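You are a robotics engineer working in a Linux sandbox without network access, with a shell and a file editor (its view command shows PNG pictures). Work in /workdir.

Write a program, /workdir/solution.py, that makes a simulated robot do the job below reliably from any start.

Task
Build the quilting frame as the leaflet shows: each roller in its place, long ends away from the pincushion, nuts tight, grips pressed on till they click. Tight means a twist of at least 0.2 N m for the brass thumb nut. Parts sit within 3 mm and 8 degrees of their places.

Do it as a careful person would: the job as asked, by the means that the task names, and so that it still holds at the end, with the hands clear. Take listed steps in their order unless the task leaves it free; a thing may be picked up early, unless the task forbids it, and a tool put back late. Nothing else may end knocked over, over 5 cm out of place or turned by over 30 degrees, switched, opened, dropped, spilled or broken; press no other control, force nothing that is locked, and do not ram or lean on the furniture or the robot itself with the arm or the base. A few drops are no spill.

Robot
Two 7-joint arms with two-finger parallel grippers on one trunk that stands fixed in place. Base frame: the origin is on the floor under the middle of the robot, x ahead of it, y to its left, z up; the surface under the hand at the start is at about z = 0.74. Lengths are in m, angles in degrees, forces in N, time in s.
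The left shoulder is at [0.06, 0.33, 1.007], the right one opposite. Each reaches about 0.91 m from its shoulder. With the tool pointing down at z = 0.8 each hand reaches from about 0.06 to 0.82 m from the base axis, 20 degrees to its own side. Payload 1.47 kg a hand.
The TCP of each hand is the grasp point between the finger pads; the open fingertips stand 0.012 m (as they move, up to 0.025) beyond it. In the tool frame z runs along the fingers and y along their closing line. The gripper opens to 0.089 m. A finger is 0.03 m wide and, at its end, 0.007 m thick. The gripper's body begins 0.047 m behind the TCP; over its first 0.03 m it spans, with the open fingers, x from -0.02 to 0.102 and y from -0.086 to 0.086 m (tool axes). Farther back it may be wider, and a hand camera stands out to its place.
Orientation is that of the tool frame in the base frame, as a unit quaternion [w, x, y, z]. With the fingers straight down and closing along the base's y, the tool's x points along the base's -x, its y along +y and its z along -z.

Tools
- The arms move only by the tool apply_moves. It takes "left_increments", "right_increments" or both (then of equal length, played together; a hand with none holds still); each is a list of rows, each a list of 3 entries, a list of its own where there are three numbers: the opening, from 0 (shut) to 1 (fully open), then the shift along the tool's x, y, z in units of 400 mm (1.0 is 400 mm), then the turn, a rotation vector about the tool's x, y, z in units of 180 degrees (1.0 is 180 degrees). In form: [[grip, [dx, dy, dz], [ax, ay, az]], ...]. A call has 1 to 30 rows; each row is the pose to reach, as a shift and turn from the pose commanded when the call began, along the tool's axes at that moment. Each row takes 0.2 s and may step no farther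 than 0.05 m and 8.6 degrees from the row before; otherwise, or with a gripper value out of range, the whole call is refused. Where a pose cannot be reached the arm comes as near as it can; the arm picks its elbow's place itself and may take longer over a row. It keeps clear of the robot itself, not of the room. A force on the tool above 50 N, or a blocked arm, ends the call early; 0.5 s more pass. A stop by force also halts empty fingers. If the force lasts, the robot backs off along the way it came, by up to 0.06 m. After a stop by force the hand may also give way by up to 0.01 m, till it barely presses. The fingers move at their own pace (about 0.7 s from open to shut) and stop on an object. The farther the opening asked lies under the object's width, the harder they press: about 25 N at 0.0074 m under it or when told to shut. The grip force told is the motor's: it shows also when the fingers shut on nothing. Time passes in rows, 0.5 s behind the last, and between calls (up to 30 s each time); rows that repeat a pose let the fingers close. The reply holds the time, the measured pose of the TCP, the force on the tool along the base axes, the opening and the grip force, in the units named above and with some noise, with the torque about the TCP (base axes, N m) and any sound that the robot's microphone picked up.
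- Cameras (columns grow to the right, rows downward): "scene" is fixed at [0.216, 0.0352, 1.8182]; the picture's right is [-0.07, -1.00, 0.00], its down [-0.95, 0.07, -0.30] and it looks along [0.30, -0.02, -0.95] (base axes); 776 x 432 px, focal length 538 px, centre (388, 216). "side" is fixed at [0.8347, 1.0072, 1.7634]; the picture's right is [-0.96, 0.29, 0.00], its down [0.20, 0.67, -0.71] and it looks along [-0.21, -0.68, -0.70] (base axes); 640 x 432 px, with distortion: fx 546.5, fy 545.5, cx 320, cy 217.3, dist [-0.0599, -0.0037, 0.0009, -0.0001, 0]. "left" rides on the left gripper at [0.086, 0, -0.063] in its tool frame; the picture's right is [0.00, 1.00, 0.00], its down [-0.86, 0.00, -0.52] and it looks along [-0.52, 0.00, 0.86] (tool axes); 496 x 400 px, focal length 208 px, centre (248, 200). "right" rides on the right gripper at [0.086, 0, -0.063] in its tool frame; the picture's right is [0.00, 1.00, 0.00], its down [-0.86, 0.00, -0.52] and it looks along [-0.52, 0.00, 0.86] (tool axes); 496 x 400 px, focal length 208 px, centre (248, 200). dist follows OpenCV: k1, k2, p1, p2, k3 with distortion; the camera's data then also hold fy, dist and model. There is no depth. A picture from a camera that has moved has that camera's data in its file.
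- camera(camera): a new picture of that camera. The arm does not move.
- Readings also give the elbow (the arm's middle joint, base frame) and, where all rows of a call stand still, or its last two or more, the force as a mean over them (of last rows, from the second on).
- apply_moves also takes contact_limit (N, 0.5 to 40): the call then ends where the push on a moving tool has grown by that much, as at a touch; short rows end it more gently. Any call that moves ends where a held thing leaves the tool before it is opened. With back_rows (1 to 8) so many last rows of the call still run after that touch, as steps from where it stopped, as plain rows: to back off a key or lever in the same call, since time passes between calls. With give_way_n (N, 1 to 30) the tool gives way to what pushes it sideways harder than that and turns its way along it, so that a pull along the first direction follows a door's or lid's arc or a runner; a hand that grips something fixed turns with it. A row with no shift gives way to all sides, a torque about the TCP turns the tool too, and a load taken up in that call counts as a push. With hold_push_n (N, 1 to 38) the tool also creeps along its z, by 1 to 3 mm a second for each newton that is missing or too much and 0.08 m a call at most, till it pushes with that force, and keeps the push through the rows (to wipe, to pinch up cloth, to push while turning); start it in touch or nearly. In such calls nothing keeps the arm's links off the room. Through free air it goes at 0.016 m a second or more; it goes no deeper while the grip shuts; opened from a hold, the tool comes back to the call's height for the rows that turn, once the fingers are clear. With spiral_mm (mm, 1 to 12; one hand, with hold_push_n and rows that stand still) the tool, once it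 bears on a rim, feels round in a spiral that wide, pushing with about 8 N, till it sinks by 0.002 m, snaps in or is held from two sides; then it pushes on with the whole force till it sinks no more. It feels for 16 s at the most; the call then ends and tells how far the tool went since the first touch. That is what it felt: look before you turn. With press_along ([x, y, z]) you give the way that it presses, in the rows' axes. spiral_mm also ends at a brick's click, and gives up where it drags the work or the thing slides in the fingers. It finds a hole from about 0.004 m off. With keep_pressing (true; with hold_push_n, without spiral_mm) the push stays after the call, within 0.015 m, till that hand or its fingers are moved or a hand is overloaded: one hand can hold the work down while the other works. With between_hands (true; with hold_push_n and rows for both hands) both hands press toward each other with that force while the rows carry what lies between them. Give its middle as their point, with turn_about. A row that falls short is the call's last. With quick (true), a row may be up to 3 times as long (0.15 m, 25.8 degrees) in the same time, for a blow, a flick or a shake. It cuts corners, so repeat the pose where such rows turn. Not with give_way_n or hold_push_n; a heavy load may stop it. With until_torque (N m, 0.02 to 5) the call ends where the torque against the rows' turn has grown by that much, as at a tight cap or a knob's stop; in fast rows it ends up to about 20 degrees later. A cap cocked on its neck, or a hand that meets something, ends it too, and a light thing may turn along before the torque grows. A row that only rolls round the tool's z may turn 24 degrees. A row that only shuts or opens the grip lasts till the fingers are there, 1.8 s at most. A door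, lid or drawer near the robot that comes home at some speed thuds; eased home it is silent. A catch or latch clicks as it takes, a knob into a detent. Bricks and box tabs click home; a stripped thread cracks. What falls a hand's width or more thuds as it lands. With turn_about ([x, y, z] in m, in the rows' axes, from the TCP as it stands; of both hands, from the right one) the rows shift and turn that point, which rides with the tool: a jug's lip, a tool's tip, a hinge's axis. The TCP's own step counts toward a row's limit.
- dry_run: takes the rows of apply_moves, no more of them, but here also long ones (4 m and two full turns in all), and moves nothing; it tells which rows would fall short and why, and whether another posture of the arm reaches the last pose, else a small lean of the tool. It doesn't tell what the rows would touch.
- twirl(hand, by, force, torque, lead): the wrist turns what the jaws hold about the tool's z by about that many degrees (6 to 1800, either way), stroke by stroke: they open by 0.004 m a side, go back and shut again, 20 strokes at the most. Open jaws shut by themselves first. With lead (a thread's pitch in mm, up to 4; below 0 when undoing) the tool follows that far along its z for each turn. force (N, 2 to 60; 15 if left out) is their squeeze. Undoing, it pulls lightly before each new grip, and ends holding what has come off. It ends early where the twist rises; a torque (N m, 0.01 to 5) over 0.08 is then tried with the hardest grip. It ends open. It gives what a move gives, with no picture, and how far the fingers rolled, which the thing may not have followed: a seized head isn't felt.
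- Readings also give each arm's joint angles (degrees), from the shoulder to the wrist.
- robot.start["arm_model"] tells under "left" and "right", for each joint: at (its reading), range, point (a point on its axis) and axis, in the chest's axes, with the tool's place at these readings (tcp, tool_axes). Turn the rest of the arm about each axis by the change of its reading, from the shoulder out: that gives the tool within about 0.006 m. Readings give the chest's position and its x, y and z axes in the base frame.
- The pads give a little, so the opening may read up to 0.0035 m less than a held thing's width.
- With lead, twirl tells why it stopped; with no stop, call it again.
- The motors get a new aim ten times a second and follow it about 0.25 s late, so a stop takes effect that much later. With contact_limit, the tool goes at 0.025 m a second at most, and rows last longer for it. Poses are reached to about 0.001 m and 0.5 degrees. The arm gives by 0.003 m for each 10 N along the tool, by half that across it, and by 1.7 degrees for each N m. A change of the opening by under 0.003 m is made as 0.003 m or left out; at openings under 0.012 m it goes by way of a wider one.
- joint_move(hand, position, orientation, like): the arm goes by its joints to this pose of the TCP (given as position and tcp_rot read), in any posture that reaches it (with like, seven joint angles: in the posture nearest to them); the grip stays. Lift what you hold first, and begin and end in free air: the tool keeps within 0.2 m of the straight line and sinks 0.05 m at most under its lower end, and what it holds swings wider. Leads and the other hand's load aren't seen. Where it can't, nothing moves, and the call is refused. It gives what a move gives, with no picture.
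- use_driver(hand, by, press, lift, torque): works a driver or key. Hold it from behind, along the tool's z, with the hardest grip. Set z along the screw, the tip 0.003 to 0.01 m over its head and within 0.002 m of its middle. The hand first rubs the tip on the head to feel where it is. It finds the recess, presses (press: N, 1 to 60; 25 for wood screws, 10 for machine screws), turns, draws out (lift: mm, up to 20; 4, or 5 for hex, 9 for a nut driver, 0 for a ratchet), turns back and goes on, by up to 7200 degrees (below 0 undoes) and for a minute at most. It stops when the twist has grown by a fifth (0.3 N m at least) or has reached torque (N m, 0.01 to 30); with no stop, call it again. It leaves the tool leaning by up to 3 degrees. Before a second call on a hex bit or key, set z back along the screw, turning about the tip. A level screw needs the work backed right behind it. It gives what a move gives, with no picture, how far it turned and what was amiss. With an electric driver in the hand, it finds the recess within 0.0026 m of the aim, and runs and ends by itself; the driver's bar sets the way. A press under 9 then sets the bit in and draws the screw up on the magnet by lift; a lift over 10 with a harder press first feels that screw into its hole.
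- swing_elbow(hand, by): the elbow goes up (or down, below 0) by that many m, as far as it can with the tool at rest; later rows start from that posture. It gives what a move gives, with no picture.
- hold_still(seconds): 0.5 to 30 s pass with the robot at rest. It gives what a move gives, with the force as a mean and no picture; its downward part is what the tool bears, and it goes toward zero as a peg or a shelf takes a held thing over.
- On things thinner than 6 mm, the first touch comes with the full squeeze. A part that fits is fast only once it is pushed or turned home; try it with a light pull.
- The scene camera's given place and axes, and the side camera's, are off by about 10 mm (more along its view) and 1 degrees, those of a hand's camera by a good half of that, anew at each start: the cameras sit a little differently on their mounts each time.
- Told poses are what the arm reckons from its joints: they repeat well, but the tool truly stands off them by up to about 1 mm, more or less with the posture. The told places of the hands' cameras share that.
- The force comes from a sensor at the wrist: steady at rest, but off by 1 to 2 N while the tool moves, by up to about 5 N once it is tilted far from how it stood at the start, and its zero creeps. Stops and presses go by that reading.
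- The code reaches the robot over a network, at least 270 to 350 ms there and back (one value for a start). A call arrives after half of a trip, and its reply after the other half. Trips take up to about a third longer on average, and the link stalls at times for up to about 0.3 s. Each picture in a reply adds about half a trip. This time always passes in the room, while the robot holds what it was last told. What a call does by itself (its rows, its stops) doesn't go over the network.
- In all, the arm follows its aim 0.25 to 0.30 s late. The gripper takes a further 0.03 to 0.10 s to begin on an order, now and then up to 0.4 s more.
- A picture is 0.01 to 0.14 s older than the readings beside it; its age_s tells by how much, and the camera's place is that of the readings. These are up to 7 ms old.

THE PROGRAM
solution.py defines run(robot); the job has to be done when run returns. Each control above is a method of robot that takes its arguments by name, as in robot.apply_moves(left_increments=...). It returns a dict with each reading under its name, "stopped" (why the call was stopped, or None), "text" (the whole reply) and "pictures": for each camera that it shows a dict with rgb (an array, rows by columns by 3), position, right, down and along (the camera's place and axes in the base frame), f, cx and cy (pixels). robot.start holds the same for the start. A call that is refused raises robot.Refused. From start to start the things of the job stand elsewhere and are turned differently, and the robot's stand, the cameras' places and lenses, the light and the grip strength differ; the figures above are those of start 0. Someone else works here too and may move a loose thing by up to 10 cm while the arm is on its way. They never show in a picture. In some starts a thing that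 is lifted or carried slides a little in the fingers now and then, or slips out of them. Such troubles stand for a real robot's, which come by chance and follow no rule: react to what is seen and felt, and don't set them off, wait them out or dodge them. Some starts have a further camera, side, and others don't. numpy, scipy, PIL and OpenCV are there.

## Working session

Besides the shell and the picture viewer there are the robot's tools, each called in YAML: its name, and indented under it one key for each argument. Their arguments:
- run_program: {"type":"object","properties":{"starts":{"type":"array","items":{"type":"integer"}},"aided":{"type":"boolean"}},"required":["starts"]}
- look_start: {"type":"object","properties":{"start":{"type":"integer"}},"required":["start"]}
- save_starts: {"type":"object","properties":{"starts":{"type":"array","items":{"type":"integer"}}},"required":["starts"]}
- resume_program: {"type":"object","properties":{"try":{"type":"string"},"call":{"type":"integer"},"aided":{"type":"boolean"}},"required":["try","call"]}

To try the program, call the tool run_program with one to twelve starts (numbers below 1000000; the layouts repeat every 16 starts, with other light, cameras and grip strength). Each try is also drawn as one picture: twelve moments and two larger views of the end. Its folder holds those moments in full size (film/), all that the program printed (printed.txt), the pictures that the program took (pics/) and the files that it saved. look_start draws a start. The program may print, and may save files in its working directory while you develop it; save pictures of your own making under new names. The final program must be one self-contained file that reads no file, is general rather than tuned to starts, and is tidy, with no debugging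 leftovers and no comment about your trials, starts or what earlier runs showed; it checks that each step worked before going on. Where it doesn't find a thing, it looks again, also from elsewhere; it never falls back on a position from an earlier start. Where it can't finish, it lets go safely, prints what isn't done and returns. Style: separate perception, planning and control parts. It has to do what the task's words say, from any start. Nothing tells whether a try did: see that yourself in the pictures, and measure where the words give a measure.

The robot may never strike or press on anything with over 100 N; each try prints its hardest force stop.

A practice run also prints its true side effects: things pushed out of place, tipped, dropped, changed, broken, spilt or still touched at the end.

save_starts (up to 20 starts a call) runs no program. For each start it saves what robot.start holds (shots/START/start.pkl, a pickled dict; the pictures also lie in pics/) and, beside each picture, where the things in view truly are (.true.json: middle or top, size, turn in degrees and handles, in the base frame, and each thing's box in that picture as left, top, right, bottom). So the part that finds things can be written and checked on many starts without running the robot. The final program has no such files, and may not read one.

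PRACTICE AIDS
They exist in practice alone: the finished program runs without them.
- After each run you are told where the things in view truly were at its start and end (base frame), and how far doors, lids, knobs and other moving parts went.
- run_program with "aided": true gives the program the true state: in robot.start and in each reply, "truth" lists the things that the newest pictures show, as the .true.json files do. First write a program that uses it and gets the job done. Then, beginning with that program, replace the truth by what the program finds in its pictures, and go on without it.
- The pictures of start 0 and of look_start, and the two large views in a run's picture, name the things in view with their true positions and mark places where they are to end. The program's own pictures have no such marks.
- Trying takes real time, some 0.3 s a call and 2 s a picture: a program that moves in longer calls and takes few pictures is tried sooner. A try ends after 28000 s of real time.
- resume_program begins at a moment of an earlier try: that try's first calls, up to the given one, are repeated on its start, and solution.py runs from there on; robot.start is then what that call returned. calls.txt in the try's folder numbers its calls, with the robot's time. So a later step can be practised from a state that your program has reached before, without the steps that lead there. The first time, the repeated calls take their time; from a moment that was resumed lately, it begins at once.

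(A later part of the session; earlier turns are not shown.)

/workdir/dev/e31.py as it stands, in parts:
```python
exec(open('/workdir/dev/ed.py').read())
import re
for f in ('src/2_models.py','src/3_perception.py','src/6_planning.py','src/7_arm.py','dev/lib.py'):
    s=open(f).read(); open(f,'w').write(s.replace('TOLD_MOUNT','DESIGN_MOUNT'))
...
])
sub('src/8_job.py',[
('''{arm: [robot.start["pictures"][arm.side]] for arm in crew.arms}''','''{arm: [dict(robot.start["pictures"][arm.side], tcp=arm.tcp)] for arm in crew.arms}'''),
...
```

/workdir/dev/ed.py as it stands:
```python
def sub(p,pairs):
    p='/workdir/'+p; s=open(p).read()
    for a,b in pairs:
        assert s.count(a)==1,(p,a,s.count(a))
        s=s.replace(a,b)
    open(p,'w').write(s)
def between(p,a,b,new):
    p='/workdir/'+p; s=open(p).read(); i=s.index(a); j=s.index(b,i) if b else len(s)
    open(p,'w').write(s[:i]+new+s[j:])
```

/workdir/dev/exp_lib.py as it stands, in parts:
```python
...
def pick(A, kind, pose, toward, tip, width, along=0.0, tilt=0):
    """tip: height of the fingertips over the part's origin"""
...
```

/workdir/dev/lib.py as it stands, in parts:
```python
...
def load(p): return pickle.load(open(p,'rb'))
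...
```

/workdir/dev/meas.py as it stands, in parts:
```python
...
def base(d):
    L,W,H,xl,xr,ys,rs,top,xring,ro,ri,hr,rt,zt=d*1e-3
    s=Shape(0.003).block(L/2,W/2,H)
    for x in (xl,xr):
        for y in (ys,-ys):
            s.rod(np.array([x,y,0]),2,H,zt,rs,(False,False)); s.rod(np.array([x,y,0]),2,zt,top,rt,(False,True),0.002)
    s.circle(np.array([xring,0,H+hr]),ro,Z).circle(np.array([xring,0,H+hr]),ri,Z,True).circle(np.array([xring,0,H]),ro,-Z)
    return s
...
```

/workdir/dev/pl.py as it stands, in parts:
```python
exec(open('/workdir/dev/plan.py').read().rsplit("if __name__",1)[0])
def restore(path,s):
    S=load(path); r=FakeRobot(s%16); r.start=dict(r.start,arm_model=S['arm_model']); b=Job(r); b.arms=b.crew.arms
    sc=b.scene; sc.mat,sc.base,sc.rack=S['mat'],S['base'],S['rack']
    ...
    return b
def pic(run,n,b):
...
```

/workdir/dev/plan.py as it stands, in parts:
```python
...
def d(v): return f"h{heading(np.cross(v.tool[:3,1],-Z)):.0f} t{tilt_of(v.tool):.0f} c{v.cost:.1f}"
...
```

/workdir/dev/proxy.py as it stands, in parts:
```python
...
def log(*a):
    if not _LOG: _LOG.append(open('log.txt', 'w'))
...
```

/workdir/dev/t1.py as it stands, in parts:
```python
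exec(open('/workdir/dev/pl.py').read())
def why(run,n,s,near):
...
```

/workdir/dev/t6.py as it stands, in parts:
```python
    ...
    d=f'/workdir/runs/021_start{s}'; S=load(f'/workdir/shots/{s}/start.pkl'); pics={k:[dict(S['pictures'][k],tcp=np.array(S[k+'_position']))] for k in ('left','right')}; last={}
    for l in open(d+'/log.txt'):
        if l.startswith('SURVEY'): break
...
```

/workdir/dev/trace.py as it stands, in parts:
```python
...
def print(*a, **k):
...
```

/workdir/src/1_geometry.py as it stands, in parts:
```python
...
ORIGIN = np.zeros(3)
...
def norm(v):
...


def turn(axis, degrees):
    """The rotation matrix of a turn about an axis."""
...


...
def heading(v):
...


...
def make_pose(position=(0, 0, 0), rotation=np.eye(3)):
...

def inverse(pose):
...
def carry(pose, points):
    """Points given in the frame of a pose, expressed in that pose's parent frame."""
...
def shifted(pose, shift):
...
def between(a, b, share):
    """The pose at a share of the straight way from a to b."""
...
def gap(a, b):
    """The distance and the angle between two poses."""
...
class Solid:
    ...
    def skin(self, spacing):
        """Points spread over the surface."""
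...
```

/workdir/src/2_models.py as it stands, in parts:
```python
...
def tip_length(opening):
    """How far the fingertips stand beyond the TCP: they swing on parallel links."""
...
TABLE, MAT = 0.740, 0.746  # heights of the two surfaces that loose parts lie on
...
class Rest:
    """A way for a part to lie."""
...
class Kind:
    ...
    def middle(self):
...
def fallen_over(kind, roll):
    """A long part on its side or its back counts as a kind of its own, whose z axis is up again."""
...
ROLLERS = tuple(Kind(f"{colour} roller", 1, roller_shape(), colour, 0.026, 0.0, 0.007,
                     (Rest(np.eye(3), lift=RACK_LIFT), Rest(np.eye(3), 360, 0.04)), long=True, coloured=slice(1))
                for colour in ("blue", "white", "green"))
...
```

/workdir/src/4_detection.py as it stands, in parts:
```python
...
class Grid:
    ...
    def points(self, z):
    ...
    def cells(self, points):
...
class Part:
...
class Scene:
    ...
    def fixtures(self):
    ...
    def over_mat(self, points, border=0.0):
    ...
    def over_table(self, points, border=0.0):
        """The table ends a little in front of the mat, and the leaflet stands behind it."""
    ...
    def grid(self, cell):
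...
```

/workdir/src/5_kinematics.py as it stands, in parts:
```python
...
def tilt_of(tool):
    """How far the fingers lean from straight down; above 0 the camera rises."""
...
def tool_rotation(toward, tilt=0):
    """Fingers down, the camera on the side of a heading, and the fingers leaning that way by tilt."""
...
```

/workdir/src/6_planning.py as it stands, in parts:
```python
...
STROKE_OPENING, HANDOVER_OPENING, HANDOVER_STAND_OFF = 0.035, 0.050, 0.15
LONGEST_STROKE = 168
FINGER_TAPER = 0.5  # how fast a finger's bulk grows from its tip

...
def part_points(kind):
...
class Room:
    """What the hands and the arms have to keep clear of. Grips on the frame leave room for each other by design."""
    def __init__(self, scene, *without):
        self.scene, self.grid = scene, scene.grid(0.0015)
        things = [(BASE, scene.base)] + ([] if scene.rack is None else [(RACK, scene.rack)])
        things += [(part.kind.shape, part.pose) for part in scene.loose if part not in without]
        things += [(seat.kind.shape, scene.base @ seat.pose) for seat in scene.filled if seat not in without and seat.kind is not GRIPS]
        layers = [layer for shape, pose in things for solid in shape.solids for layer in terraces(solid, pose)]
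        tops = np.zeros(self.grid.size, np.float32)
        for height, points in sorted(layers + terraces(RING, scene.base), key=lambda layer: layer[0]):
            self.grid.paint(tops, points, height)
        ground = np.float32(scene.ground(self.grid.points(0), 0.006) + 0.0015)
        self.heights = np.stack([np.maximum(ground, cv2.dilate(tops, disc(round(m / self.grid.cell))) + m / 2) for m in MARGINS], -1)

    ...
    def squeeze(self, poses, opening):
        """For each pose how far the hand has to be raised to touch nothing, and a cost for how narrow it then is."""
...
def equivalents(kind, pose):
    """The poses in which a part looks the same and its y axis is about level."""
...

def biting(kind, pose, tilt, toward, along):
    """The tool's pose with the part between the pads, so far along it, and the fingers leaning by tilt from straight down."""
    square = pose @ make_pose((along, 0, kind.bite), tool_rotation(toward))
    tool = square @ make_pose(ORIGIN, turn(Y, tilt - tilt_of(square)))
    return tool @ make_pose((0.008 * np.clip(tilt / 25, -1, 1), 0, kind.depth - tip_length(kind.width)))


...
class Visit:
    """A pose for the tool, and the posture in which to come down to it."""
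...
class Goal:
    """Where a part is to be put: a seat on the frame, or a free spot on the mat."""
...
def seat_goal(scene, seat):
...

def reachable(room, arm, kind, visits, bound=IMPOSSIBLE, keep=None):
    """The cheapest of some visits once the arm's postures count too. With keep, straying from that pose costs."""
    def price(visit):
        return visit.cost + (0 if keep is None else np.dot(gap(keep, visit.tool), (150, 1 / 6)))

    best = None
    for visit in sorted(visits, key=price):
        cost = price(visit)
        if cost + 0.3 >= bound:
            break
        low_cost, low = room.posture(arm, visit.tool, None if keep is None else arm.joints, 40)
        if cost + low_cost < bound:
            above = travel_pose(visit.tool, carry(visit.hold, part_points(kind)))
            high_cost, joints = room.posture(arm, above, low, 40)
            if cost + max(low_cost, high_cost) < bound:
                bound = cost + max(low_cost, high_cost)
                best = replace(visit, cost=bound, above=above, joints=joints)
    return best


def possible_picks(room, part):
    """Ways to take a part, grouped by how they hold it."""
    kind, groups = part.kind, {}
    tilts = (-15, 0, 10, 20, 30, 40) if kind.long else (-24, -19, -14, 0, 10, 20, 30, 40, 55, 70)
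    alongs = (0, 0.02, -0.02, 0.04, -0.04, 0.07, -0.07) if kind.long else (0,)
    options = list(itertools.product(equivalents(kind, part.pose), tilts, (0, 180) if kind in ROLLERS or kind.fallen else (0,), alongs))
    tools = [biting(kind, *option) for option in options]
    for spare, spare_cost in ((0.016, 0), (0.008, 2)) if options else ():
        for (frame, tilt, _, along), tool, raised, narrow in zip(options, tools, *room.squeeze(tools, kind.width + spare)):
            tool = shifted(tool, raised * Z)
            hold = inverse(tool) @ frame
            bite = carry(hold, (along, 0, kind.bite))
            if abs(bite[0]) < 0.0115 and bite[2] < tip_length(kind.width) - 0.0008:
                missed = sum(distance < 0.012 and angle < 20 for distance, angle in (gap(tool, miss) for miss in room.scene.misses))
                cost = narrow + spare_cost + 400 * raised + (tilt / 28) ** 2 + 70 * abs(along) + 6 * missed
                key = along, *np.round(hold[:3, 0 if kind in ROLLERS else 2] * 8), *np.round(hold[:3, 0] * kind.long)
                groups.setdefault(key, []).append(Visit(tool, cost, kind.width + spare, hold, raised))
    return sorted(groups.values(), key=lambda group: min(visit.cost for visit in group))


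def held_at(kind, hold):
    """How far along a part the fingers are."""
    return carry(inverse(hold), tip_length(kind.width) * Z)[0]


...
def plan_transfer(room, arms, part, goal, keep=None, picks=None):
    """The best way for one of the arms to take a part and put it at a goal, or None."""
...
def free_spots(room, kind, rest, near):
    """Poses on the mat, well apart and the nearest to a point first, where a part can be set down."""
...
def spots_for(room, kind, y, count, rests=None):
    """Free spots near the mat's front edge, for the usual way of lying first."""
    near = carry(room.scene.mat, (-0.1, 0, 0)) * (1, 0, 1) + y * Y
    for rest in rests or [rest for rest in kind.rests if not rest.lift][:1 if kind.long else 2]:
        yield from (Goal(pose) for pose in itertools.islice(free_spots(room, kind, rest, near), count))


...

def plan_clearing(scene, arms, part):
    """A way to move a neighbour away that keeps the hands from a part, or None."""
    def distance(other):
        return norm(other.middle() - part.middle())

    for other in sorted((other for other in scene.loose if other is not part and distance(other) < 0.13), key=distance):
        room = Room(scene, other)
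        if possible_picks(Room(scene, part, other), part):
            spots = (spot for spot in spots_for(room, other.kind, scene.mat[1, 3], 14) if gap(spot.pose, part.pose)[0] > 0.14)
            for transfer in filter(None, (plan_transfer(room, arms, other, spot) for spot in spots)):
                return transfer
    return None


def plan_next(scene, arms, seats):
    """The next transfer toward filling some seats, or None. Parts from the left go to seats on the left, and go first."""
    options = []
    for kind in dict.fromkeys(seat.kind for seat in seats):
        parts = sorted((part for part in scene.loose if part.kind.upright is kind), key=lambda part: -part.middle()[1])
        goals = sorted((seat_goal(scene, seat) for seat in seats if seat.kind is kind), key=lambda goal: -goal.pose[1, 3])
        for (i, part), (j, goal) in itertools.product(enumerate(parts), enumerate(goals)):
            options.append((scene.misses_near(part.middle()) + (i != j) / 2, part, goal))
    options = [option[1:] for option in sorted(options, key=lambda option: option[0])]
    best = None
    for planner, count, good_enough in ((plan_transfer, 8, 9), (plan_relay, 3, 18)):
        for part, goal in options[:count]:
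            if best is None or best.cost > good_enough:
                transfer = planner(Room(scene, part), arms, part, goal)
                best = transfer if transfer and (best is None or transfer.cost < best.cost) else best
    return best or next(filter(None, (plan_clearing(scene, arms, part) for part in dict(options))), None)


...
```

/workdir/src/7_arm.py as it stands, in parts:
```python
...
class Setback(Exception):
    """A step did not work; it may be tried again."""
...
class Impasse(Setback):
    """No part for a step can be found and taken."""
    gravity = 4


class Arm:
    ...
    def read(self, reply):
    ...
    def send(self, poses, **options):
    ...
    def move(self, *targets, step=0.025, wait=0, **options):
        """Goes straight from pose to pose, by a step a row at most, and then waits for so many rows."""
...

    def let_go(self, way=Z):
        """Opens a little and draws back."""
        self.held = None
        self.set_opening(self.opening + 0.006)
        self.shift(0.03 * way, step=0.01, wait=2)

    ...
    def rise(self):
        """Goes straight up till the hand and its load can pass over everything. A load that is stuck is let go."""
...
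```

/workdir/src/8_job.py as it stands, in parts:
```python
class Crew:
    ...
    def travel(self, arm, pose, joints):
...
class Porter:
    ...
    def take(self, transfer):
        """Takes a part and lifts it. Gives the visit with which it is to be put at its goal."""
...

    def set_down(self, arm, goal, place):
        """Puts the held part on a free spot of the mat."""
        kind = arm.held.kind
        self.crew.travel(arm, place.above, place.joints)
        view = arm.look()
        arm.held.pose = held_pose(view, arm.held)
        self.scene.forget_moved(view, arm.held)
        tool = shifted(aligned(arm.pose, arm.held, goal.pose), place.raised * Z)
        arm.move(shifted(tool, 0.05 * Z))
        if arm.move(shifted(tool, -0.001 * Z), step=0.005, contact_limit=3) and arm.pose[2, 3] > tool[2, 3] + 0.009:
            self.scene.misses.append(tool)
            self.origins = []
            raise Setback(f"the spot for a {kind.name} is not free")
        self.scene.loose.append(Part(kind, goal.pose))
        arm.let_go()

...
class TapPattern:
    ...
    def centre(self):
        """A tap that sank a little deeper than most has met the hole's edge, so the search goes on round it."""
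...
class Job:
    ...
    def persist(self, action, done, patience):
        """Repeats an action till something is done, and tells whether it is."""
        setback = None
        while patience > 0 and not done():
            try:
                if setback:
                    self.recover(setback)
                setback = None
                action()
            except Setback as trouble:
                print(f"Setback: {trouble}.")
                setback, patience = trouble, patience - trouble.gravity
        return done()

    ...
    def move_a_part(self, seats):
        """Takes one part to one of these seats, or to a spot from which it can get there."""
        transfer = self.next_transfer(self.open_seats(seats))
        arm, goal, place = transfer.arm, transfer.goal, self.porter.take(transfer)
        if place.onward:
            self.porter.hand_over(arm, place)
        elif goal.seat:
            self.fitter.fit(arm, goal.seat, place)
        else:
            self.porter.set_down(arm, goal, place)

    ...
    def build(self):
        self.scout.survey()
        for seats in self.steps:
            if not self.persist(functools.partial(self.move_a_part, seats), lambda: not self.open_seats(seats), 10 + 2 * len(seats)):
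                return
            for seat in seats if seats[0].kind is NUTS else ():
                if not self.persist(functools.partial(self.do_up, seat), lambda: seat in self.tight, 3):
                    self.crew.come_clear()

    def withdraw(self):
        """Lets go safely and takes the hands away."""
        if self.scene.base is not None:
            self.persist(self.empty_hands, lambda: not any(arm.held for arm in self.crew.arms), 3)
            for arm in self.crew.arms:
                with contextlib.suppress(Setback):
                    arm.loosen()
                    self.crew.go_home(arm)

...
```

```bash
cd /workdir; cp -r src bak/src_026; cat > dev/mkdrops.py <<'E'
exec(open('/workdir/dev/pl.py').read())
import re,random
def inside(solids,pose,pts):
    q=carry(inverse(pose),pts)
    for s in solids:
        o=np.abs(q-s.centre)
        if s.axis is None: m=(o<s.half).all(1)
        else: m=(o[:,s.axis]<s.half[s.axis])&(np.linalg.norm(o[:,s.across],axis=1)<s.half[s.across[0]])
        if m.any(): return True
    return False
cases=[]; rng=np.random.default_rng(1)
runs=sorted(glob.glob('runs/02[16]_start*'))
while len(cases)<300:
    run=runs[rng.integers(len(runs))]; s=int(run.split('start')[1]); L=open(run+'/log.txt').read()
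    ch=re.findall(r'STATE (\d+)\nCHOOSE ([a-z ]+) \[([-\d., ]+)\] tilt0 s[\d.]+ seat',L)
    n,name,at=ch[rng.integers(len(ch))]; at=np.array(eval(at))/1000
    b=restore(f'{run}/s{int(n):04d}.pkl',s); sc=b.scene; part=min(sc.loose,key=lambda p:norm(p.middle()-at))
    if part.kind in ROLLERS or part.kind.fallen: continue
    rests=[r for r in part.kind.rests if not r.at_step and not r.lift]; rest=rests[rng.integers(len(rests))]
    kind=fallen_over(part.kind,rest.roll); yaw=heading(part.pose[:3,0])+rng.normal()*6+180*rng.integers(2) if kind.long else rng.uniform(0,360)
    R=turn(Z,yaw)@rest.rotation; pts=np.concatenate([x.skin(0.003) for x in kind.shape.solids]); off=(pts-kind.middle)@R.T
    things=[(p.kind.shape.solids,p.pose) for p in sc.loose if p is not part]+[(sh.solids,po) for sh,po in sc.fixtures()]
    way=turn(Z,rng.uniform(0,360))@X; far=abs(rng.normal())*(0.03 if kind.long else 0.06); last=None; hit=False
    for t in np.arange(0,far+0.001,0.001):
        c=part.middle()+t*way; c[2]=0; g=MAT if sc.over_mat(c) else TABLE; c[2]=g-off[:,2].min(); pose=make_pose(c-R@kind.middle,R)
        if not sc.over_table(c,-0.005): break
        if any(inside(so,po,c+off*1.0+0.0005*Z) for so,po in things): hit=True; break
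        if g==TABLE and sc.over_mat(c+off).any(): continue
        last=pose
    if last is None or not hit: continue
    cases.append((run,int(n),s,sc.loose.index(part),rest.roll,last,rests.index(rest)))
pickle.dump(cases,open('dev/drops.pkl','wb'))
E
cat > dev/drops.py <<'E'
exec(open('/workdir/dev/pl.py').read())
def setup(k):
    run,n,s,i,roll,pose,ri=load('dev/drops.pkl')[k]
    b=restore(f'{run}/s{n:04d}.pkl',s); sc=b.scene; part=sc.loose[i]; part.kind,part.pose=fallen_over(part.kind,roll),pose
    sc.loose=[p for p in sc.loose if p is part or p.kind.upright is not part.kind.upright or norm(p.middle()-part.middle())<0.0]
    seats=[x for ss in b.steps for x in ss if x.kind is part.kind.upright and x not in sc.filled]
    return b,part,seats,ri
def play(k):
    b,part,seats,ri=setup(k); sc=b.scene; out=[]; t0=time.time()
    near=min(((min(np.linalg.norm(carry(p.pose,part_points(p.kind))-q,axis=1).min() for q in carry(part.pose,part_points(part.kind))[::3]),p.kind.name) for p in sc.loose if p is not part),default=(9,''))
    head=f"{k} {part.kind.name}/{ri} at {(part.middle()*1000).round()[:2]} by {near[1] if near[0]<0.007 else 'fixture'}:"
    for _ in range(6):
        tr=plan_next(sc,b.arms,seats)
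        if tr is None: out.append('FAIL'); break
        if tr.goal.seat: out.append(f'ok {d(tr.pick)} up{tr.pick.raised*1000:.0f}'); break
        out.append(f"{type(tr).__name__[0]}:{tr.part.kind.name} {d(tr.pick)} up{tr.pick.raised*1000:.0f}"); tr.part.pose=tr.goal.pose
    else: out.append('FAIL loop')
    print(head,' | '.join(out),f'{time.time()-t0:.0f}s',flush=True)
if __name__=='__main__':
    for k in eval(sys.argv[1]): play(k)
E
time python3 dev/mkdrops.py; (python3 dev/drops.py "range(0,120,2)" > /tmp/d0.txt & python3 dev/drops.py "range(1,120,2)" > /tmp/d1.txt; wait); cat /tmp/d0.txt /tmp/d1.txt | grep -c FAIL;  cat /tmp/d0.txt /tmp/d1.txt | grep FAIL | cut -c1-150
```

```text
25
0 nut/0 at [450. 211.] by fixture: FAIL 2s
2 nut/3 at [447. 168.] by fixture: FAIL 0s
16 nut/1 at [603.  74.] by fixture: FAIL 0s
20 cheek/2 at [448. -20.] by fixture: FAIL 1s
32 cheek/1 at [ 678. -173.] by bar: FAIL 1s
34 nut/1 at [600.  72.] by fixture: FAIL 0s
40 nut/2 at [ 387. -114.] by grip: T:grip h-150 t10 c0.9 up0 | T:grip h30 t0 c0.8 up0 | T:grip h15 t-14 c1.3 up0 | T:pincushion h15 t-14 c0.9 up0 | FA
42 leg/1 at [432. 332.] by white roller: FAIL 1s
50 nut/3 at [490. 236.] by fixture: FAIL 0s
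70 nut/2 at [579. 338.] by fixture: T:grip h-0 t10 c0.7 up0 | FAIL 6s
82 nut/2 at [334. -14.] by grip: T:grip h15 t-14 c1.2 up0 | T:pincushion h-135 t-0 c0.7 up0 | T:grip h-90 t-0 c0.8 up0 | FAIL 9s
88 nut/2 at [549. 167.] by fixture: FAIL 2s
96 leg/1 at [540.  21.] by pincushion: FAIL 0s
98 leg/1 at [540. 216.] by fixture: FAIL 1s
110 leg/1 at [588.  81.] by fixture: T:pincushion h150 t0 c0.7 up0 | FAIL 1s
118 leg/1 at [492. 264.] by fixture: FAIL 1s
1 nut/2 at [417.  59.] by fixture: T:grip h-165 t0 c0.8 up0 | FAIL 6s
27 nut/0 at [498.  52.] by fixture: FAIL 1s
57 nut/2 at [416. 254.] by fixture: FAIL 2s
63 leg/1 at [442. 170.] by fixture: FAIL 1s
65 nut/2 at [548. 189.] by fixture: FAIL 1s
85 nut/3 at [450. 152.] by fixture: FAIL 0s
89 pincushion/1 at [547.  16.] by fixture: FAIL 0s
109 leg/1 at [595.  56.] by fixture: FAIL 0s
111 grip/2 at [445. -49.] by fixture: FAIL 1s
real	1m56.385s
user	1m54.116s
sys	0m0.865s
```

```bash
cd /workdir; sed -n 120,257p src/1_geometry.py | grep -n "def \|class " ; grep -n "def tool_rotation" -A14 src/*.py; cat > dev/e32.py <<'E'
exec(open('/workdir/dev/ed.py').read())
sub('src/6_planning.py',[
("""        ground = np.float32(scene.ground(self.grid.points(0), 0.006) + 0.0015)
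""","""        cells = self.grid.points(0)
        ground = np.float32(np.maximum(scene.ground(cells, 0.002), np.minimum(MAT, scene.ground(cells, 0.006))) + 0.0015)
"""),
('''def biting(kind, pose, tilt, toward, along):
    """The tool's pose with the part between the pads, so far along it, and the fingers leaning by tilt from straight down."""
    square = pose @ make_pose((along, 0, kind.bite), tool_rotation(toward))
    tool = square @ make_pose(ORIGIN, turn(Y, tilt - tilt_of(square)))
    return tool @ make_pose((0.008 * np.clip(tilt / 25, -1, 1), 0, kind.depth - tip_length(kind.width)))
''','''def biting(kind, pose, tilt, toward, along, aside=None):
    """The tool's pose with the part between the pads, so far along it, and the fingers leaning by tilt from straight down.

    The pads' middle lies aside from the part; if nothing else is asked, so that their low corner stays off the ground.
    """
    square = pose @ make_pose((along, 0, kind.bite), tool_rotation(toward))
    tool = square @ make_pose(ORIGIN, turn(Y, tilt - tilt_of(square)))
    aside = 0.008 * np.clip(tilt / 25, -1, 1) if aside is None else aside
    return tool @ make_pose((aside, 0, kind.depth - tip_length(kind.width)))
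'''),
])
between('src/6_planning.py','def possible_picks','def held_at','''def spare_side(part):
    """How much of a part's sides over the usual bite is straight enough for a shallow pinch."""
    kind, up = part.kind, np.sign(part.pose[2, 2])
    if kind in ROLLERS or abs(part.pose[2, 2]) < 0.95:
        return 0.0
    widest = max(kind.shape.solids, key=lambda solid: (solid.half[1], solid.centre[2]))
    return max(0.0, up * (widest.centre[2] - kind.bite) + widest.half[2] - 0.003)


def possible_picks(room, part):
    """Ways to take a part, grouped by how they hold it. Pinches off the pads' middle or by their very tips cost more."""
    kind, groups = part.kind, {}
    tilts = (-15, 0, 10, 20, 30, 40) if kind.long else (-24, -19, -14, 0, 10, 20, 30, 40, 55, 70)
    alongs = (0, 0.02, -0.02, 0.04, -0.04, 0.07, -0.07) if kind.long else (0,)
    options = list(itertools.product(equivalents(kind, part.pose), tilts, (0, 180) if kind in ROLLERS or kind.fallen else (0,), alongs))
    manners = [(0.016, None, 0), (0.008, None, 2)] + [(0.008, aside, 5) for aside in (-0.010, 0.010) if not kind.long]
    for spare, aside, extra in manners if options else ():
        tools = [biting(kind, *option, aside) for option in options]
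        for (frame, tilt, _, along), tool, raised, narrow in zip(options, tools, *room.squeeze(tools, kind.width + spare)):
            tool = shifted(tool, raised * Z)
            hold = inverse(tool) @ frame
            bite = carry(hold, (along, 0, kind.bite))
            short = bite[2] + 0.0008 - tip_length(kind.width)
            if abs(bite[0]) < 0.0115 and short < spare_side(part) * (abs(tilt) < 25):
                missed = sum(distance < 0.012 and angle < 20 for distance, angle in (gap(tool, miss) for miss in room.scene.misses))
                cost = narrow + extra + 400 * raised + 7 * (short > 0) + (tilt / 28) ** 2 + 70 * abs(along) + 6 * missed
                key = along, aside, short > 0, *np.round(hold[:3, 0 if kind in ROLLERS else 2] * 8), *np.round(hold[:3, 0] * kind.long)
                groups.setdefault(key, []).append(Visit(tool, cost, kind.width + spare, hold, raised))
    return sorted(groups.values(), key=lambda group: min(visit.cost for visit in group))


''')
E
python3 dev/e32.py; (python3 dev/drops.py "range(0,120,2)" > /tmp/d0.txt & python3 dev/drops.py "range(1,120,2)" > /tmp/d1.txt; wait); cat /tmp/d0.txt /tmp/d1.txt | grep -c FAIL;  cat /tmp/d0.txt /tmp/d1.txt | grep FAIL | cut -c1-150; python3 dev/t1.py
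```

```text
11:    def corners(self):
18:    def skin(self, spacing):
28:def circle_directions(axis, count):
33:class Shape:
36:    def __init__(self, spacing=0.002):
41:    def _add(self, *columns):
44:    def _along(self, a, b, spacing=None):
48:    def line(self, a, b, face, other_face):
52:    def circle(self, centre, radius, face, hole=False):
58:    def rod(self, centre, axis, start, end, radius, rims=(True, True), spacing=None):
69:    def ball(self, centre, radius, half_height):
77:    def prism(self, profile, half_width):
88:    def block(self, half_length, half_width, height):
93:    def include(self, other, pose):
104:    def outline(self, eye):
127:    def hides(self, eye, points, skin=0.0004):
133:    def corners(self):
136:    def middle(self):
src/5_kinematics.py:22:def tool_rotation(toward, tilt=0):
src/5_kinematics.py-23-    """Fingers down, the camera on the side of a heading, and the fingers leaning that way by tilt."""
src/5_kinematics.py-24-    return turn(Z, toward) @ turn(Y, -tilt) @ np.diag([1.0, -1, -1])
src/5_kinematics.py-25-
src/5_kinematics.py-26-
src/5_kinematics.py-27-class Kinematics:
src/5_kinematics.py-28-    """One arm: its joints turn about z, y, z, y, z, y, z of an arm that stands straight up."""
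src/5_kinematics.py-29-
src/5_kinematics.py-30-    def __init__(self, start, side):
src/5_kinematics.py-31-        model = start["arm_model"][side]
src/5_kinematics.py-32-        self.outward = 1 if side == "left" else -1
src/5_kinematics.py-33-        self.limits = np.array(model["range"])
src/5_kinematics.py-34-        points, axes = np.array(model["point"] + [model["tcp"]]), unit(model["axis"])
src/5_kinematics.py-35-        tool = np.array(model["tool_axes"]).T
src/5_kinematics.py-36-        for k, reading in enumerate(model["at"]):
14
2 nut/3 at [447. 168.] by fixture: FAIL 1s
34 nut/1 at [600.  72.] by fixture: FAIL 0s
40 nut/2 at [ 387. -114.] by grip: T:grip h-150 t10 c0.9 up0 | T:grip h30 t0 c0.8 up0 | T:grip h15 t-14 c1.3 up0 | T:pincushion h15 t-14 c0.9 up0 | FA
42 leg/1 at [432. 332.] by white roller: FAIL 2s
50 nut/3 at [490. 236.] by fixture: FAIL 1s
70 nut/2 at [579. 338.] by fixture: T:grip h-0 t10 c0.7 up0 | FAIL 10s
88 nut/2 at [549. 167.] by fixture: FAIL 3s
98 leg/1 at [540. 216.] by fixture: FAIL 1s
1 nut/2 at [417.  59.] by fixture: T:grip h-165 t0 c0.8 up0 | FAIL 11s
57 nut/2 at [416. 254.] by fixture: FAIL 4s
65 nut/2 at [548. 189.] by fixture: FAIL 1s
85 nut/3 at [450. 152.] by fixture: FAIL 1s
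89 pincushion/1 at [547.  16.] by fixture: FAIL 0s
109 leg/1 at [595.  56.] by fixture: FAIL 1s
026_start159 189 cheek [ 0.596 -0.175  0.755] flat True picks 52 [np.float64(9.9), np.float64(9.9), np.float64(10.9), np.float64(10.9), np.float64(11.2), np.float64(11.2)]
   near: [('bar', array([ 599., -203.,  752.]), 0, 29), ('bar', array([ 549., -294.,  757.]), 21, 129)] base-local [ 0.314 -0.011  0.009]
    ('cheek', 'right', np.float64(13.6)) 0.3
    ('cheek', 'right', np.float64(16.7)) 1.3
    ('bar', 'right', np.float64(2.1)) 1.4
026_start159 205 cheek [ 0.596 -0.176  0.756] flat True picks 52 [np.float64(9.8), np.float64(9.8), np.float64(10.8), np.float64(10.8), np.float64(11.2), np.float64(11.2)]
   near: [('bar', array([ 599., -203.,  752.]), 0, 27), ('bar', array([ 549., -294.,  757.]), 21, 127)] base-local [ 0.314 -0.012  0.01 ]
    ('cheek', 'right', np.float64(13.6)) 0.2
    ('cheek', 'right', np.float64(16.6)) 1.4
    ('bar', 'right', np.float64(2.1)) 1.4
026_start132 436 nut [0.595 0.073 0.753] flat True picks 2 [np.float64(13.2), np.float64(15.1)]
   near: [] base-local [ 0.064 -0.112  0.007]
    None 0.5
    None 0.6
    None 0.0
```

```bash
cd /workdir; cat > dev/t2.py <<'E'
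exec(open('/workdir/dev/drops.py').read().rsplit("if __name__",1)[0])
for k in eval(sys.argv[1]):
    b,part,seats,ri=setup(k); sc=b.scene; room=Room(sc,part); picks=possible_picks(room,part); goal=seat_goal(sc,seats[0])
    print(k,part.kind.name,ri,'base-local',carry(inverse(sc.base),part.middle()),'base',sc.base[:2,3],'groups',len(picks),sorted({round(tilt_of(v.tool)) for g in picks for v in g}))
    res=[]
    for spot in spots_for(room, part.kind, goal.pose[1, 3] / 3, 10):
        tr=plan_transfer(room,b.arms,part,spot,picks=picks); on=plan_transfer(room,b.arms,Part(part.kind,spot.pose),goal)
        res.append(f"{(spot.pose[:2,3]*100).round()}z{spot.pose[:3,2].round()}:{tr and round(tr.cost)}/{on and round(on.cost)}")
    print('   ',' '.join(res[10:]))
E
python3 dev/t2.py "[40,70,88,1,57,2,50]"
```

```text
40 nut 2 base-local [ 0.154 -0.169  0.007] base [0.556 0.04 ] groups 17 [-24, -19, -14, 0, 10, 20, 30]
    [40. -3.]z[1. 0. 0.]:None/None [41. -4.]z[-0.  1. -0.]:None/12 [41. -2.]z[ 0. -1.  0.]:None/23 [41. -3.]z[-1. -0. -0.]:None/10 [37.  0.]z[-0.  1. -0.]:None/8 [37.  1.]z[-1. -0. -0.]:None/9 [41. -8.]z[ 0. -1.  0.]:None/None [36.  1.]z[1. 0. 0.]:None/12 [37.  2.]z[ 0. -1.  0.]:None/9 [40. -9.]z[1. 0. 0.]:None/None
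70 nut 2 base-local [-0.201 -0.127  0.007] base [0.706 0.137] groups 13 [-24, -19, -14, 0, 10, 20, 30]
    [55.  7.]z[ 1. -0.  0.]:None/None [54.  7.]z[-1.  0. -0.]:None/8 [56.  7.]z[-0. -1. -0.]:None/None [56.  8.]z[0. 1. 0.]:None/7 [52.  4.]z[0. 1. 0.]:None/7 [52.  3.]z[-0. -1. -0.]:None/None [58. 11.]z[-1.  0. -0.]:None/7 [51. 11.]z[ 1. -0.  0.]:None/None [52. 11.]z[-0. -1. -0.]:None/7 [52. 12.]z[0. 1. 0.]:None/7
88 nut 2 base-local [-0.03  -0.108  0.007] base [0.656 0.137] groups 0 []
    [51.  0.]z[0. 1. 0.]:None/None [51. -0.]z[-0. -1. -0.]:None/None [50. -1.]z[ 1. -0.  0.]:None/None [51. -1.]z[-1.  0. -0.]:None/10 [47.  3.]z[-1.  0. -0.]:None/11 [47.  4.]z[-0. -1. -0.]:None/12 [46.  3.]z[ 1. -0.  0.]:None/None [51. -6.]z[0. 1. 0.]:None/None [51. -6.]z[-0. -1. -0.]:None/9 [54. -5.]z[ 1. -0.  0.]:None/None
1 nut 2 base-local [ 0.006 -0.251  0.001] base [0.667 0.075] groups 17 [-24, -19, -14, 0, 10, 20, 30]
    [49.  5.]z[-1.  0. -0.]:None/8 [50.  5.]z[ 1. -0.  0.]:None/None [49.  6.]z[-0. -1. -0.]:None/7 [49.  6.]z[0. 1. 0.]:None/10 [53.  2.]z[0. 1. 0.]:None/8 [53.  2.]z[-0. -1. -0.]:None/None [46.  9.]z[ 1. -0.  0.]:None/10 [49. 11.]z[-1.  0. -0.]:None/9 [55.  5.]z[-1.  0. -0.]:None/12 [46.  1.]z[ 1. -0.  0.]:None/9
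57 nut 2 base-local [-0.167 -0.241  0.001] base [0.657 0.087] groups 17 [-24, -19, -14, 0, 10, 20, 30]
    [50.  6.]z[1. 0. 0.]:None/None [51.  5.]z[-0.  1. -0.]:None/11 [51.  6.]z[ 0. -1.  0.]:None/9 [51.  6.]z[-1. -0. -0.]:None/10 [47.  2.]z[ 0. -1.  0.]:None/None [47.  2.]z[-1. -0. -0.]:None/13 [46.  2.]z[1. 0. 0.]:None/None [49. 11.]z[-0.  1. -0.]:None/11 [47.  1.]z[-0.  1. -0.]:None/13 [49. 12.]z[-1. -0. -0.]:None/10
2 nut 3 base-local [-0.129 -0.108  0.011] base [0.555 0.04 ] groups 0 []
    [40.  5.]z[1. 0. 0.]:None/None [39.  5.]z[-1. -0. -0.]:None/10 [41.  4.]z[-0.  1. -0.]:None/None [41.  4.]z[ 0. -1.  0.]:None/7 [37.  8.]z[ 0. -1.  0.]:None/7 [43.  1.]z[-1. -0. -0.]:None/9 [36.  1.]z[1. 0. 0.]:None/None [37.  0.]z[-0.  1. -0.]:None/8 [37.  8.]z[-0.  1. -0.]:None/9 [37. -0.]z[ 0. -1.  0.]:None/7
50 nut 3 base-local [-0.083 -0.11   0.011] base [0.606 0.162] groups 0 []
    [45.  9.]z[ 1. -0.  0.]:None/None [44.  9.]z[-1.  0. -0.]:None/13 [46.  8.]z[ 0.  1. -0.]:None/8 [46.  8.]z[-0. -1.  0.]:None/14 [42. 12.]z[-0. -1.  0.]:None/7 [42. 12.]z[ 0.  1. -0.]:None/8 [48.  5.]z[-1.  0. -0.]:None/9 [45.  3.]z[ 1. -0.  0.]:None/None [48. 13.]z[-1.  0. -0.]:None/10 [41. 13.]z[ 1. -0.  0.]:None/None
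```

```bash
cd /workdir; cat /tmp/d0.txt /tmp/d1.txt | grep "nut/2\|grip/2" | cut -c1-190; grep -h "CHOOSE.*tilt1[0-9][0-9]" runs/02*/log.txt runs/019*/log.txt | cut -c1-170; grep -c "EXAM nut.*TRUTH.*tilt 180" runs/*/log.txt | grep -v ":0"
```

```text
40 nut/2 at [ 387. -114.] by grip: T:grip h-150 t10 c0.9 up0 | T:grip h30 t0 c0.8 up0 | T:grip h15 t-14 c1.3 up0 | T:pincushion h15 t-14 c0.9 up0 | FAIL 13s
70 nut/2 at [579. 338.] by fixture: T:grip h-0 t10 c0.7 up0 | FAIL 10s
82 nut/2 at [334. -14.] by grip: T:grip h15 t-14 c1.2 up0 | T:nut h180 t-19 c9.7 up5 | ok h-0 t-14 c3.0 up0 9s
88 nut/2 at [549. 167.] by fixture: FAIL 3s
1 nut/2 at [417.  59.] by fixture: T:grip h-165 t0 c0.8 up0 | FAIL 11s
47 grip/2 at [421.   2.] by fixture: T:grip h117 t70 c10.8 up3 | ok h180 t0 c5.8 up0 6s
57 nut/2 at [416. 254.] by fixture: FAIL 4s
65 nut/2 at [548. 189.] by fixture: FAIL 1s
111 grip/2 at [445. -49.] by fixture: T:grip h5 t70 c13.4 up3 | ok h-90 t10 c6.3 up0 2s
CHOOSE leg [313.8, 249.2, 751.5] tilt109 s0.58 seat[-80.0, 78.2] right h-178 t-24 c2.9 up0.0 > h-30 t46 c3.4 up0.0 
runs/020_start900039/log.txt:2
runs/026_start132/log.txt:12grep: runs/019*/log.txt: No such file or directory
```

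```bash
cd /workdir; cat > dev/e33.py <<'E'
exec(open('/workdir/dev/ed.py').read())
sub('src/6_planning.py',[
('''def reachable(room''','''class Drag(Transfer):
    """A transfer in which shut fingertips press on a part and draw it along the ground."""


def reachable(room'''),
('''    """Free spots near the mat's front edge, for the usual way of lying first."""
    near = carry(room.scene.mat, (-0.1, 0, 0)) * (1, 0, 1) + y * Y
    for rest in rests or [rest for rest in kind.rests if not rest.lift][:1 if kind.long else 2]:
        yield from (Goal(pose) for pose in itertools.islice(free_spots(room, kind, rest, near), count))
''','''    """Free spots near the mat's front edge, for the usual way of lying first. Onto its side a part may fall a little way."""
    near = carry(room.scene.mat, (-0.1, 0, 0)) * (1, 0, 1) + y * Y
    for rest in rests or [rest for rest in kind.rests if not rest.lift][:1 if kind.long else 2]:
        drop = 0.016 if abs(rest.rotation[2, 2]) < 0.1 else 0.003
        yield from (Goal(pose, drop) for pose in itertools.islice(free_spots(room, kind, rest, near), count))
'''),
('''    return best or next(filter(None, (plan_clearing(scene, arms, part) for part in dict(options))), None)
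''','''    fallbacks = (planner(scene, arms, part) for planner in (plan_clearing, plan_aside, plan_drag) for part in dict(options))
    return best or next(filter(None, fallbacks), None)
'''),
("LONGEST_STROKE = 168\n","LONGEST_STROKE, DRAG_LENGTH = 168, 0.025\n"),
])
between('src/6_planning.py','def plan_clearing','def plan_next','''def plan_aside(scene, arms, part, away_from=None):
    """A way to move a part, just as it lies, to a free spot well away from another part or from where it is; or None."""
    room = Room(scene, part)
    picks, least = possible_picks(room, part), 0.14 if away_from else 0.05
    spots = spots_for(room, part.kind, scene.mat[1, 3], 20, [Rest(part.pose[:3, :3])]) if picks else ()
    spots = (replace(spot, drop=0.005) for spot in spots if gap(spot.pose, (away_from or part).pose)[0] > least)
    return next(filter(None, (plan_transfer(room, arms, part, spot, picks=picks) for spot in spots)), None)


def plan_clearing(scene, arms, part):
    """A way to move a neighbour away that keeps the hands from a part, or None."""
    def distance(other):
        return norm(other.middle() - part.middle())

    def choice(*without):
        return sum(map(len, possible_picks(Room(scene, part, *without), part)))

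    near, now = sorted((other for other in scene.loose if other is not part and distance(other) < 0.13), key=distance), choice()
    return next(filter(None, (plan_aside(scene, arms, other, part) for other in near if choice(other) > 1.5 * now)), None)


def plan_drag(scene, arms, part):
    """A way to draw a part out from beside something, toward where there is most room; or None."""
    room, points = Room(scene, part), carry(part.pose, part_points(part.kind))

    def crowding(way):
        track = np.concatenate([points + share * DRAG_LENGTH * way for share in (0.2, 0.5, 1, 1.5)])
        blocked = room.heights[room.grid.cells(track)] > points[:, 2].min() + 0.004
        return blocked.mean() + (not scene.over_table(part.middle() + DRAG_LENGTH * way, -0.01))

    way = min((turn(Z, angle) @ X for angle in range(0, 360, 15)), key=crowding)
    top, visits = points[points[:, 2] > points[:, 2].max() - 0.001].mean(0), []
    for toward, tilt, ahead in itertools.product(range(0, 360, 45), (0, -12, 12, -24, 24), (-0.005, 0, 0.005, 0.009)):
        rotation = tool_rotation(heading(way) + toward, tilt)
        tool = make_pose(top + ahead * way - tip_length(0) * rotation[:, 2], rotation)
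        raised, narrow = room.squeeze([tool, shifted(tool, DRAG_LENGTH * way)], 0)
        if raised.max() < 0.001 and not (toward % 180 and ahead > 0.005):
            cost = narrow[0] / 2 + 300 * ahead + (tilt / 10) ** 2 + 2 * bool(toward % 180)
            visits.append(Visit(tool, cost + 2, 0, inverse(tool) @ part.pose))
    goal = Goal(shifted(part.pose, DRAG_LENGTH * way))
    drags = [Drag(arm, part, goal, visit, None, visit.cost) for arm in arms if (visit := reachable(room, arm, part.kind, visits, 40))]
    return min(drags, key=lambda drag: drag.cost, default=None)


''')
sub('src/8_job.py',[
('''    def set_down(self, arm, goal, place):''','''    def drag(self, drag):
        """Presses the shut fingertips lightly on a part and draws it along. Where it ends up has to be seen."""
        arm, tool = drag.arm, drag.pick.tool
        self.crew.travel(arm, drag.pick.above, drag.pick.joints)
        self.scene.loose.remove(drag.part)
        self.scene.last_seen = drag.part.middle()
        arm.move(shifted(tool, 0.025 * Z), opening=0, wait=3)
        if not arm.move(shifted(tool, -0.006 * Z), step=0.002, contact_limit=2) or arm.pose[2, 3] > tool[2, 3] + 0.010:
            raise Setback(f"the fingertips did not find a {drag.part.kind.name}")
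        arm.wipe(drag.goal.pose[:3, 3] - drag.part.pose[:3, 3], 3)
        arm.rise()

    def set_down(self, arm, goal, place):'''),
('''        arm, goal, place = transfer.arm, transfer.goal, self.porter.take(transfer)
''','''        if isinstance(transfer, Drag):
            return self.porter.drag(transfer)
        arm, goal, place = transfer.arm, transfer.goal, self.porter.take(transfer)
'''),
('''        """Repeats an action till something is done, and tells whether it is."""
        setback = None
        while patience > 0 and not done():
            try:
''','''        """Repeats an action till something is done, and tells whether it is."""
        setback = None
        while patience > 0 and not done():
            patience -= 0.5
            try:
'''),
("10 + 2 * len(seats)","16 + 3 * len(seats)"),("lambda: seat in self.tight, 3)","lambda: seat in self.tight, 4)"),("for arm in self.crew.arms), 3)","for arm in self.crew.arms), 4)"),
])
sub('src/7_arm.py',[
('''    def let_go(self''','''    def wipe(self, by, force):
        """Goes sideways while it presses down with a force."""
        rows = [shifted(self.pose, share * by) for share in np.r_[0, 0, 0, np.linspace(0, 1, 9)]]
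        self.send(rows, hold_push_n=force, press_along=(self.pose[:3, :3].T @ -Z).tolist())

    def let_go(self'''),
("    gravity = 4\n","    gravity = 5\n"),
])
E
python3 dev/e33.py; sed -i 's/tr.pick.raised\*1000:.0f}"); tr.part.pose/tr.pick.raised*1000:.0f} dr{tr.place.raised*1000 if tr.place else 0:.0f}"); tr.part.pose/' dev/drops.py; (python3 dev/drops.py "range(0,150,2)" > /tmp/d0.txt & python3 dev/drops.py "range(1,150,2)" > /tmp/d1.txt; wait); cat /tmp/d0.txt /tmp/d1.txt | grep -c FAIL;  cat /tmp/d0.txt /tmp/d1.txt | grep "FAIL\|D:\|nut/2" | cut -c1-250
```

```text
2
2 nut/3 at [447. 168.] by fixture: D:nut h90 t0 c3.3 up0 dr0 | ok h-118 t30 c5.5 up3 2s
34 nut/1 at [600.  72.] by fixture: D:nut h-0 t12 c4.9 up0 dr0 | ok h-152 t-24 c3.6 up0 1s
40 nut/2 at [ 387. -114.] by grip: T:nut h-156 t-24 c4.3 up5 dr13 | ok h-90 t-24 c2.6 up0 3s
42 leg/1 at [432. 332.] by white roller: D:leg h60 t0 c4.0 up0 dr0 | ok h114 t-19 c6.9 up1 3s
50 nut/3 at [490. 236.] by fixture: D:nut h180 t-12 c5.7 up0 dr0 | T:nut h143 t-14 c3.8 up0 dr6 | ok h90 t-24 c2.2 up0 3s
70 nut/2 at [579. 338.] by fixture: T:nut h34 t-24 c3.9 up5 dr13 | ok h-90 t-24 c1.7 up0 6s
82 nut/2 at [334. -14.] by grip: T:nut h15 t-24 c5.3 up5 dr16 | ok h90 t-24 c5.6 up0 6s
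88 nut/2 at [549. 167.] by fixture: D:nut h180 t-12 c7.4 up0 dr0 | T:nut h-159 t0 c2.2 up2 dr1 | T:nut h-24 t-0 c1.6 up2 dr2 | T:nut h-144 t-0 c1.7 up2 dr1 | T:nut h66 t-0 c1.5 up2 dr2 | T:nut h-159 t-0 c1.8 up3 dr1 | FAIL loop 32s
98 leg/1 at [540. 216.] by fixture: D:leg h-15 t12 c2.8 up0 dr0 | ok h-125 t-24 c3.1 up1 2s
126 nut/3 at [443. 226.] by fixture: D:nut h-105 t0 c1.5 up0 dr0 | ok h130 t20 c5.2 up0 1s
134 leg/1 at [500. 268.] by fixture: D:leg h-0 t12 c3.0 up0 dr0 | ok h95 t-19 c4.0 up1 3s
1 nut/2 at [417.  59.] by fixture: T:nut h-11 t-24 c3.4 up5 dr13 | ok h90 t-24 c1.6 up0 8s
57 nut/2 at [416. 254.] by fixture: T:nut h-154 t-24 c4.8 up6 dr13 | ok h0 t-14 c6.2 up0 6s
65 nut/2 at [548. 189.] by fixture: D:nut h180 t-12 c7.0 up0 dr0 | T:nut h178 t-14 c3.3 up5 dr1 | T:nut h163 t-0 c1.7 up2 dr1 | T:nut h58 t0 c1.5 up2 dr1 | T:nut h164 t0 c1.7 up2 dr1 | T:nut h89 t0 c1.5 up2 dr1 | FAIL loop 19s
85 nut/3 at [450. 152.] by fixture: D:nut h135 t0 c4.2 up0 dr0 | ok h40 t20 c8.3 up4 1s
89 pincushion/1 at [547.  16.] by fixture: D:pincushion h-15 t0 c1.2 up0 dr0 | T:pincushion h106 t-0 c1.0 up0 dr0 | ok h-90 t-24 c6.4 up0 3s
109 leg/1 at [595.  56.] by fixture: D:leg h-15 t0 c1.0 up0 dr0 | ok h-105 t-24 c3.6 up1 1s
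```

```bash
cd /workdir; cat > dev/t2.py <<'E'
exec(open('/workdir/dev/drops.py').read().rsplit("if __name__",1)[0])
for k in eval(sys.argv[1]):
    b,part,seats,ri=setup(k); sc=b.scene
    for _ in range(2):
        tr=plan_next(sc,b.arms,seats); tr.part.pose=tr.goal.pose
    room=Room(sc,part); picks=possible_picks(room,part); print([(p.kind.name,(p.middle()[:2]*1000).round()) for p in sc.loose],len(seats))
    for seat in seats[:2]:
        goal=seat_goal(sc,seat)
        print(k,part.kind.name,ri,part.middle(),'goal',goal.pose[:2,3],'base',sc.base[:2,3],'groups',len(picks),sorted({round(tilt_of(v.tool)) for g in picks for v in g}))
        res=[]
        for spot in spots_for(room, part.kind, goal.pose[1, 3] / 3, 14):
            if abs(spot.pose[2,2])>0.5: continue
            tr=plan_transfer(room,b.arms,part,spot,picks=picks); on=plan_transfer(room,b.arms,Part(part.kind,spot.pose),goal)
            res.append(f"{(spot.pose[:2,3]*100).round()}z{spot.pose[:2,2].round()}:{tr and round(tr.cost)}/{on and round(on.cost)}")
        print('   ',' '.join(res))
E
python3 dev/t2.py "[88,65]"
```

```text
[('pincushion', array([517.,  48.])), ('grip', array([462., -27.])), ('grip', array([459.,  98.])), ('grip', array([ 436., -147.])), ('nut', array([467., 168.]))] 2
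88 nut 2 [0.467 0.168 0.754] goal [ 0.735 -0.002] base [0.656 0.137] groups 17 [-24, -19, -14, 0, 10, 20, 30]
    [51.  0.]z[0. 1.]:None/None [51. -0.]z[-0. -1.]:None/None [50. -1.]z[ 1. -0.]:None/None [51. -1.]z[-1.  0.]:None/10 [47.  3.]z[-1.  0.]:None/11 [47.  4.]z[-0. -1.]:None/12 [46.  3.]z[ 1. -0.]:14/None [51. -6.]z[0. 1.]:20/None [51. -6.]z[-0. -1.]:None/9 [54. -5.]z[ 1. -0.]:13/None [49. -7.]z[-1.  0.]:None/16 [48. -7.]z[ 1. -0.]:None/13 [55. -5.]z[-1.  0.]:None/13 [57. -5.]z[-0. -1.]:None/9
88 nut 2 [0.467 0.168 0.754] goal [ 0.579 -0.003] base [0.656 0.137] groups 17 [-24, -19, -14, 0, 10, 20, 30]
    [51.  0.]z[0. 1.]:None/None [51. -0.]z[-0. -1.]:None/None [50. -1.]z[ 1. -0.]:None/None [51. -1.]z[-1.  0.]:None/9 [47.  3.]z[-1.  0.]:None/11 [47.  4.]z[-0. -1.]:None/12 [46.  3.]z[ 1. -0.]:14/None [51. -6.]z[0. 1.]:20/None [51. -6.]z[-0. -1.]:None/8 [54. -5.]z[ 1. -0.]:13/None [49. -7.]z[-1.  0.]:None/15 [48. -7.]z[ 1. -0.]:None/12 [55. -5.]z[-1.  0.]:None/12 [57. -5.]z[-0. -1.]:None/8
[('pincushion', array([518.,  -3.])), ('grip', array([ 440., -261.])), ('grip', array([449., -78.])), ('grip', array([451.,  70.])), ('nut', array([506.,  77.]))] 1
65 nut 2 [0.506 0.077 0.754] goal [0.734 0.167] base [0.656 0.086] groups 15 [-24, -19, -14, 0, 10, 20, 30]
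    [50.  6.]z[1. 0.]:None/None [51.  5.]z[-0.  1.]:None/9 [51.  6.]z[ 0. -1.]:None/7 [51.  6.]z[-1. -0.]:None/10 [47.  2.]z[ 0. -1.]:None/None [47.  2.]z[-1. -0.]:None/12 [46.  2.]z[1. 0.]:16/None [47.  1.]z[-0.  1.]:None/11 [49. 11.]z[-0.  1.]:None/8 [49. 12.]z[-1. -0.]:None/10 [50. 12.]z[1. 0.]:None/None [49. 12.]z[ 0. -1.]:12/9 [49. -4.]z[ 0. -1.]:None/22 [49. -4.]z[-1. -0.]:None/None
```

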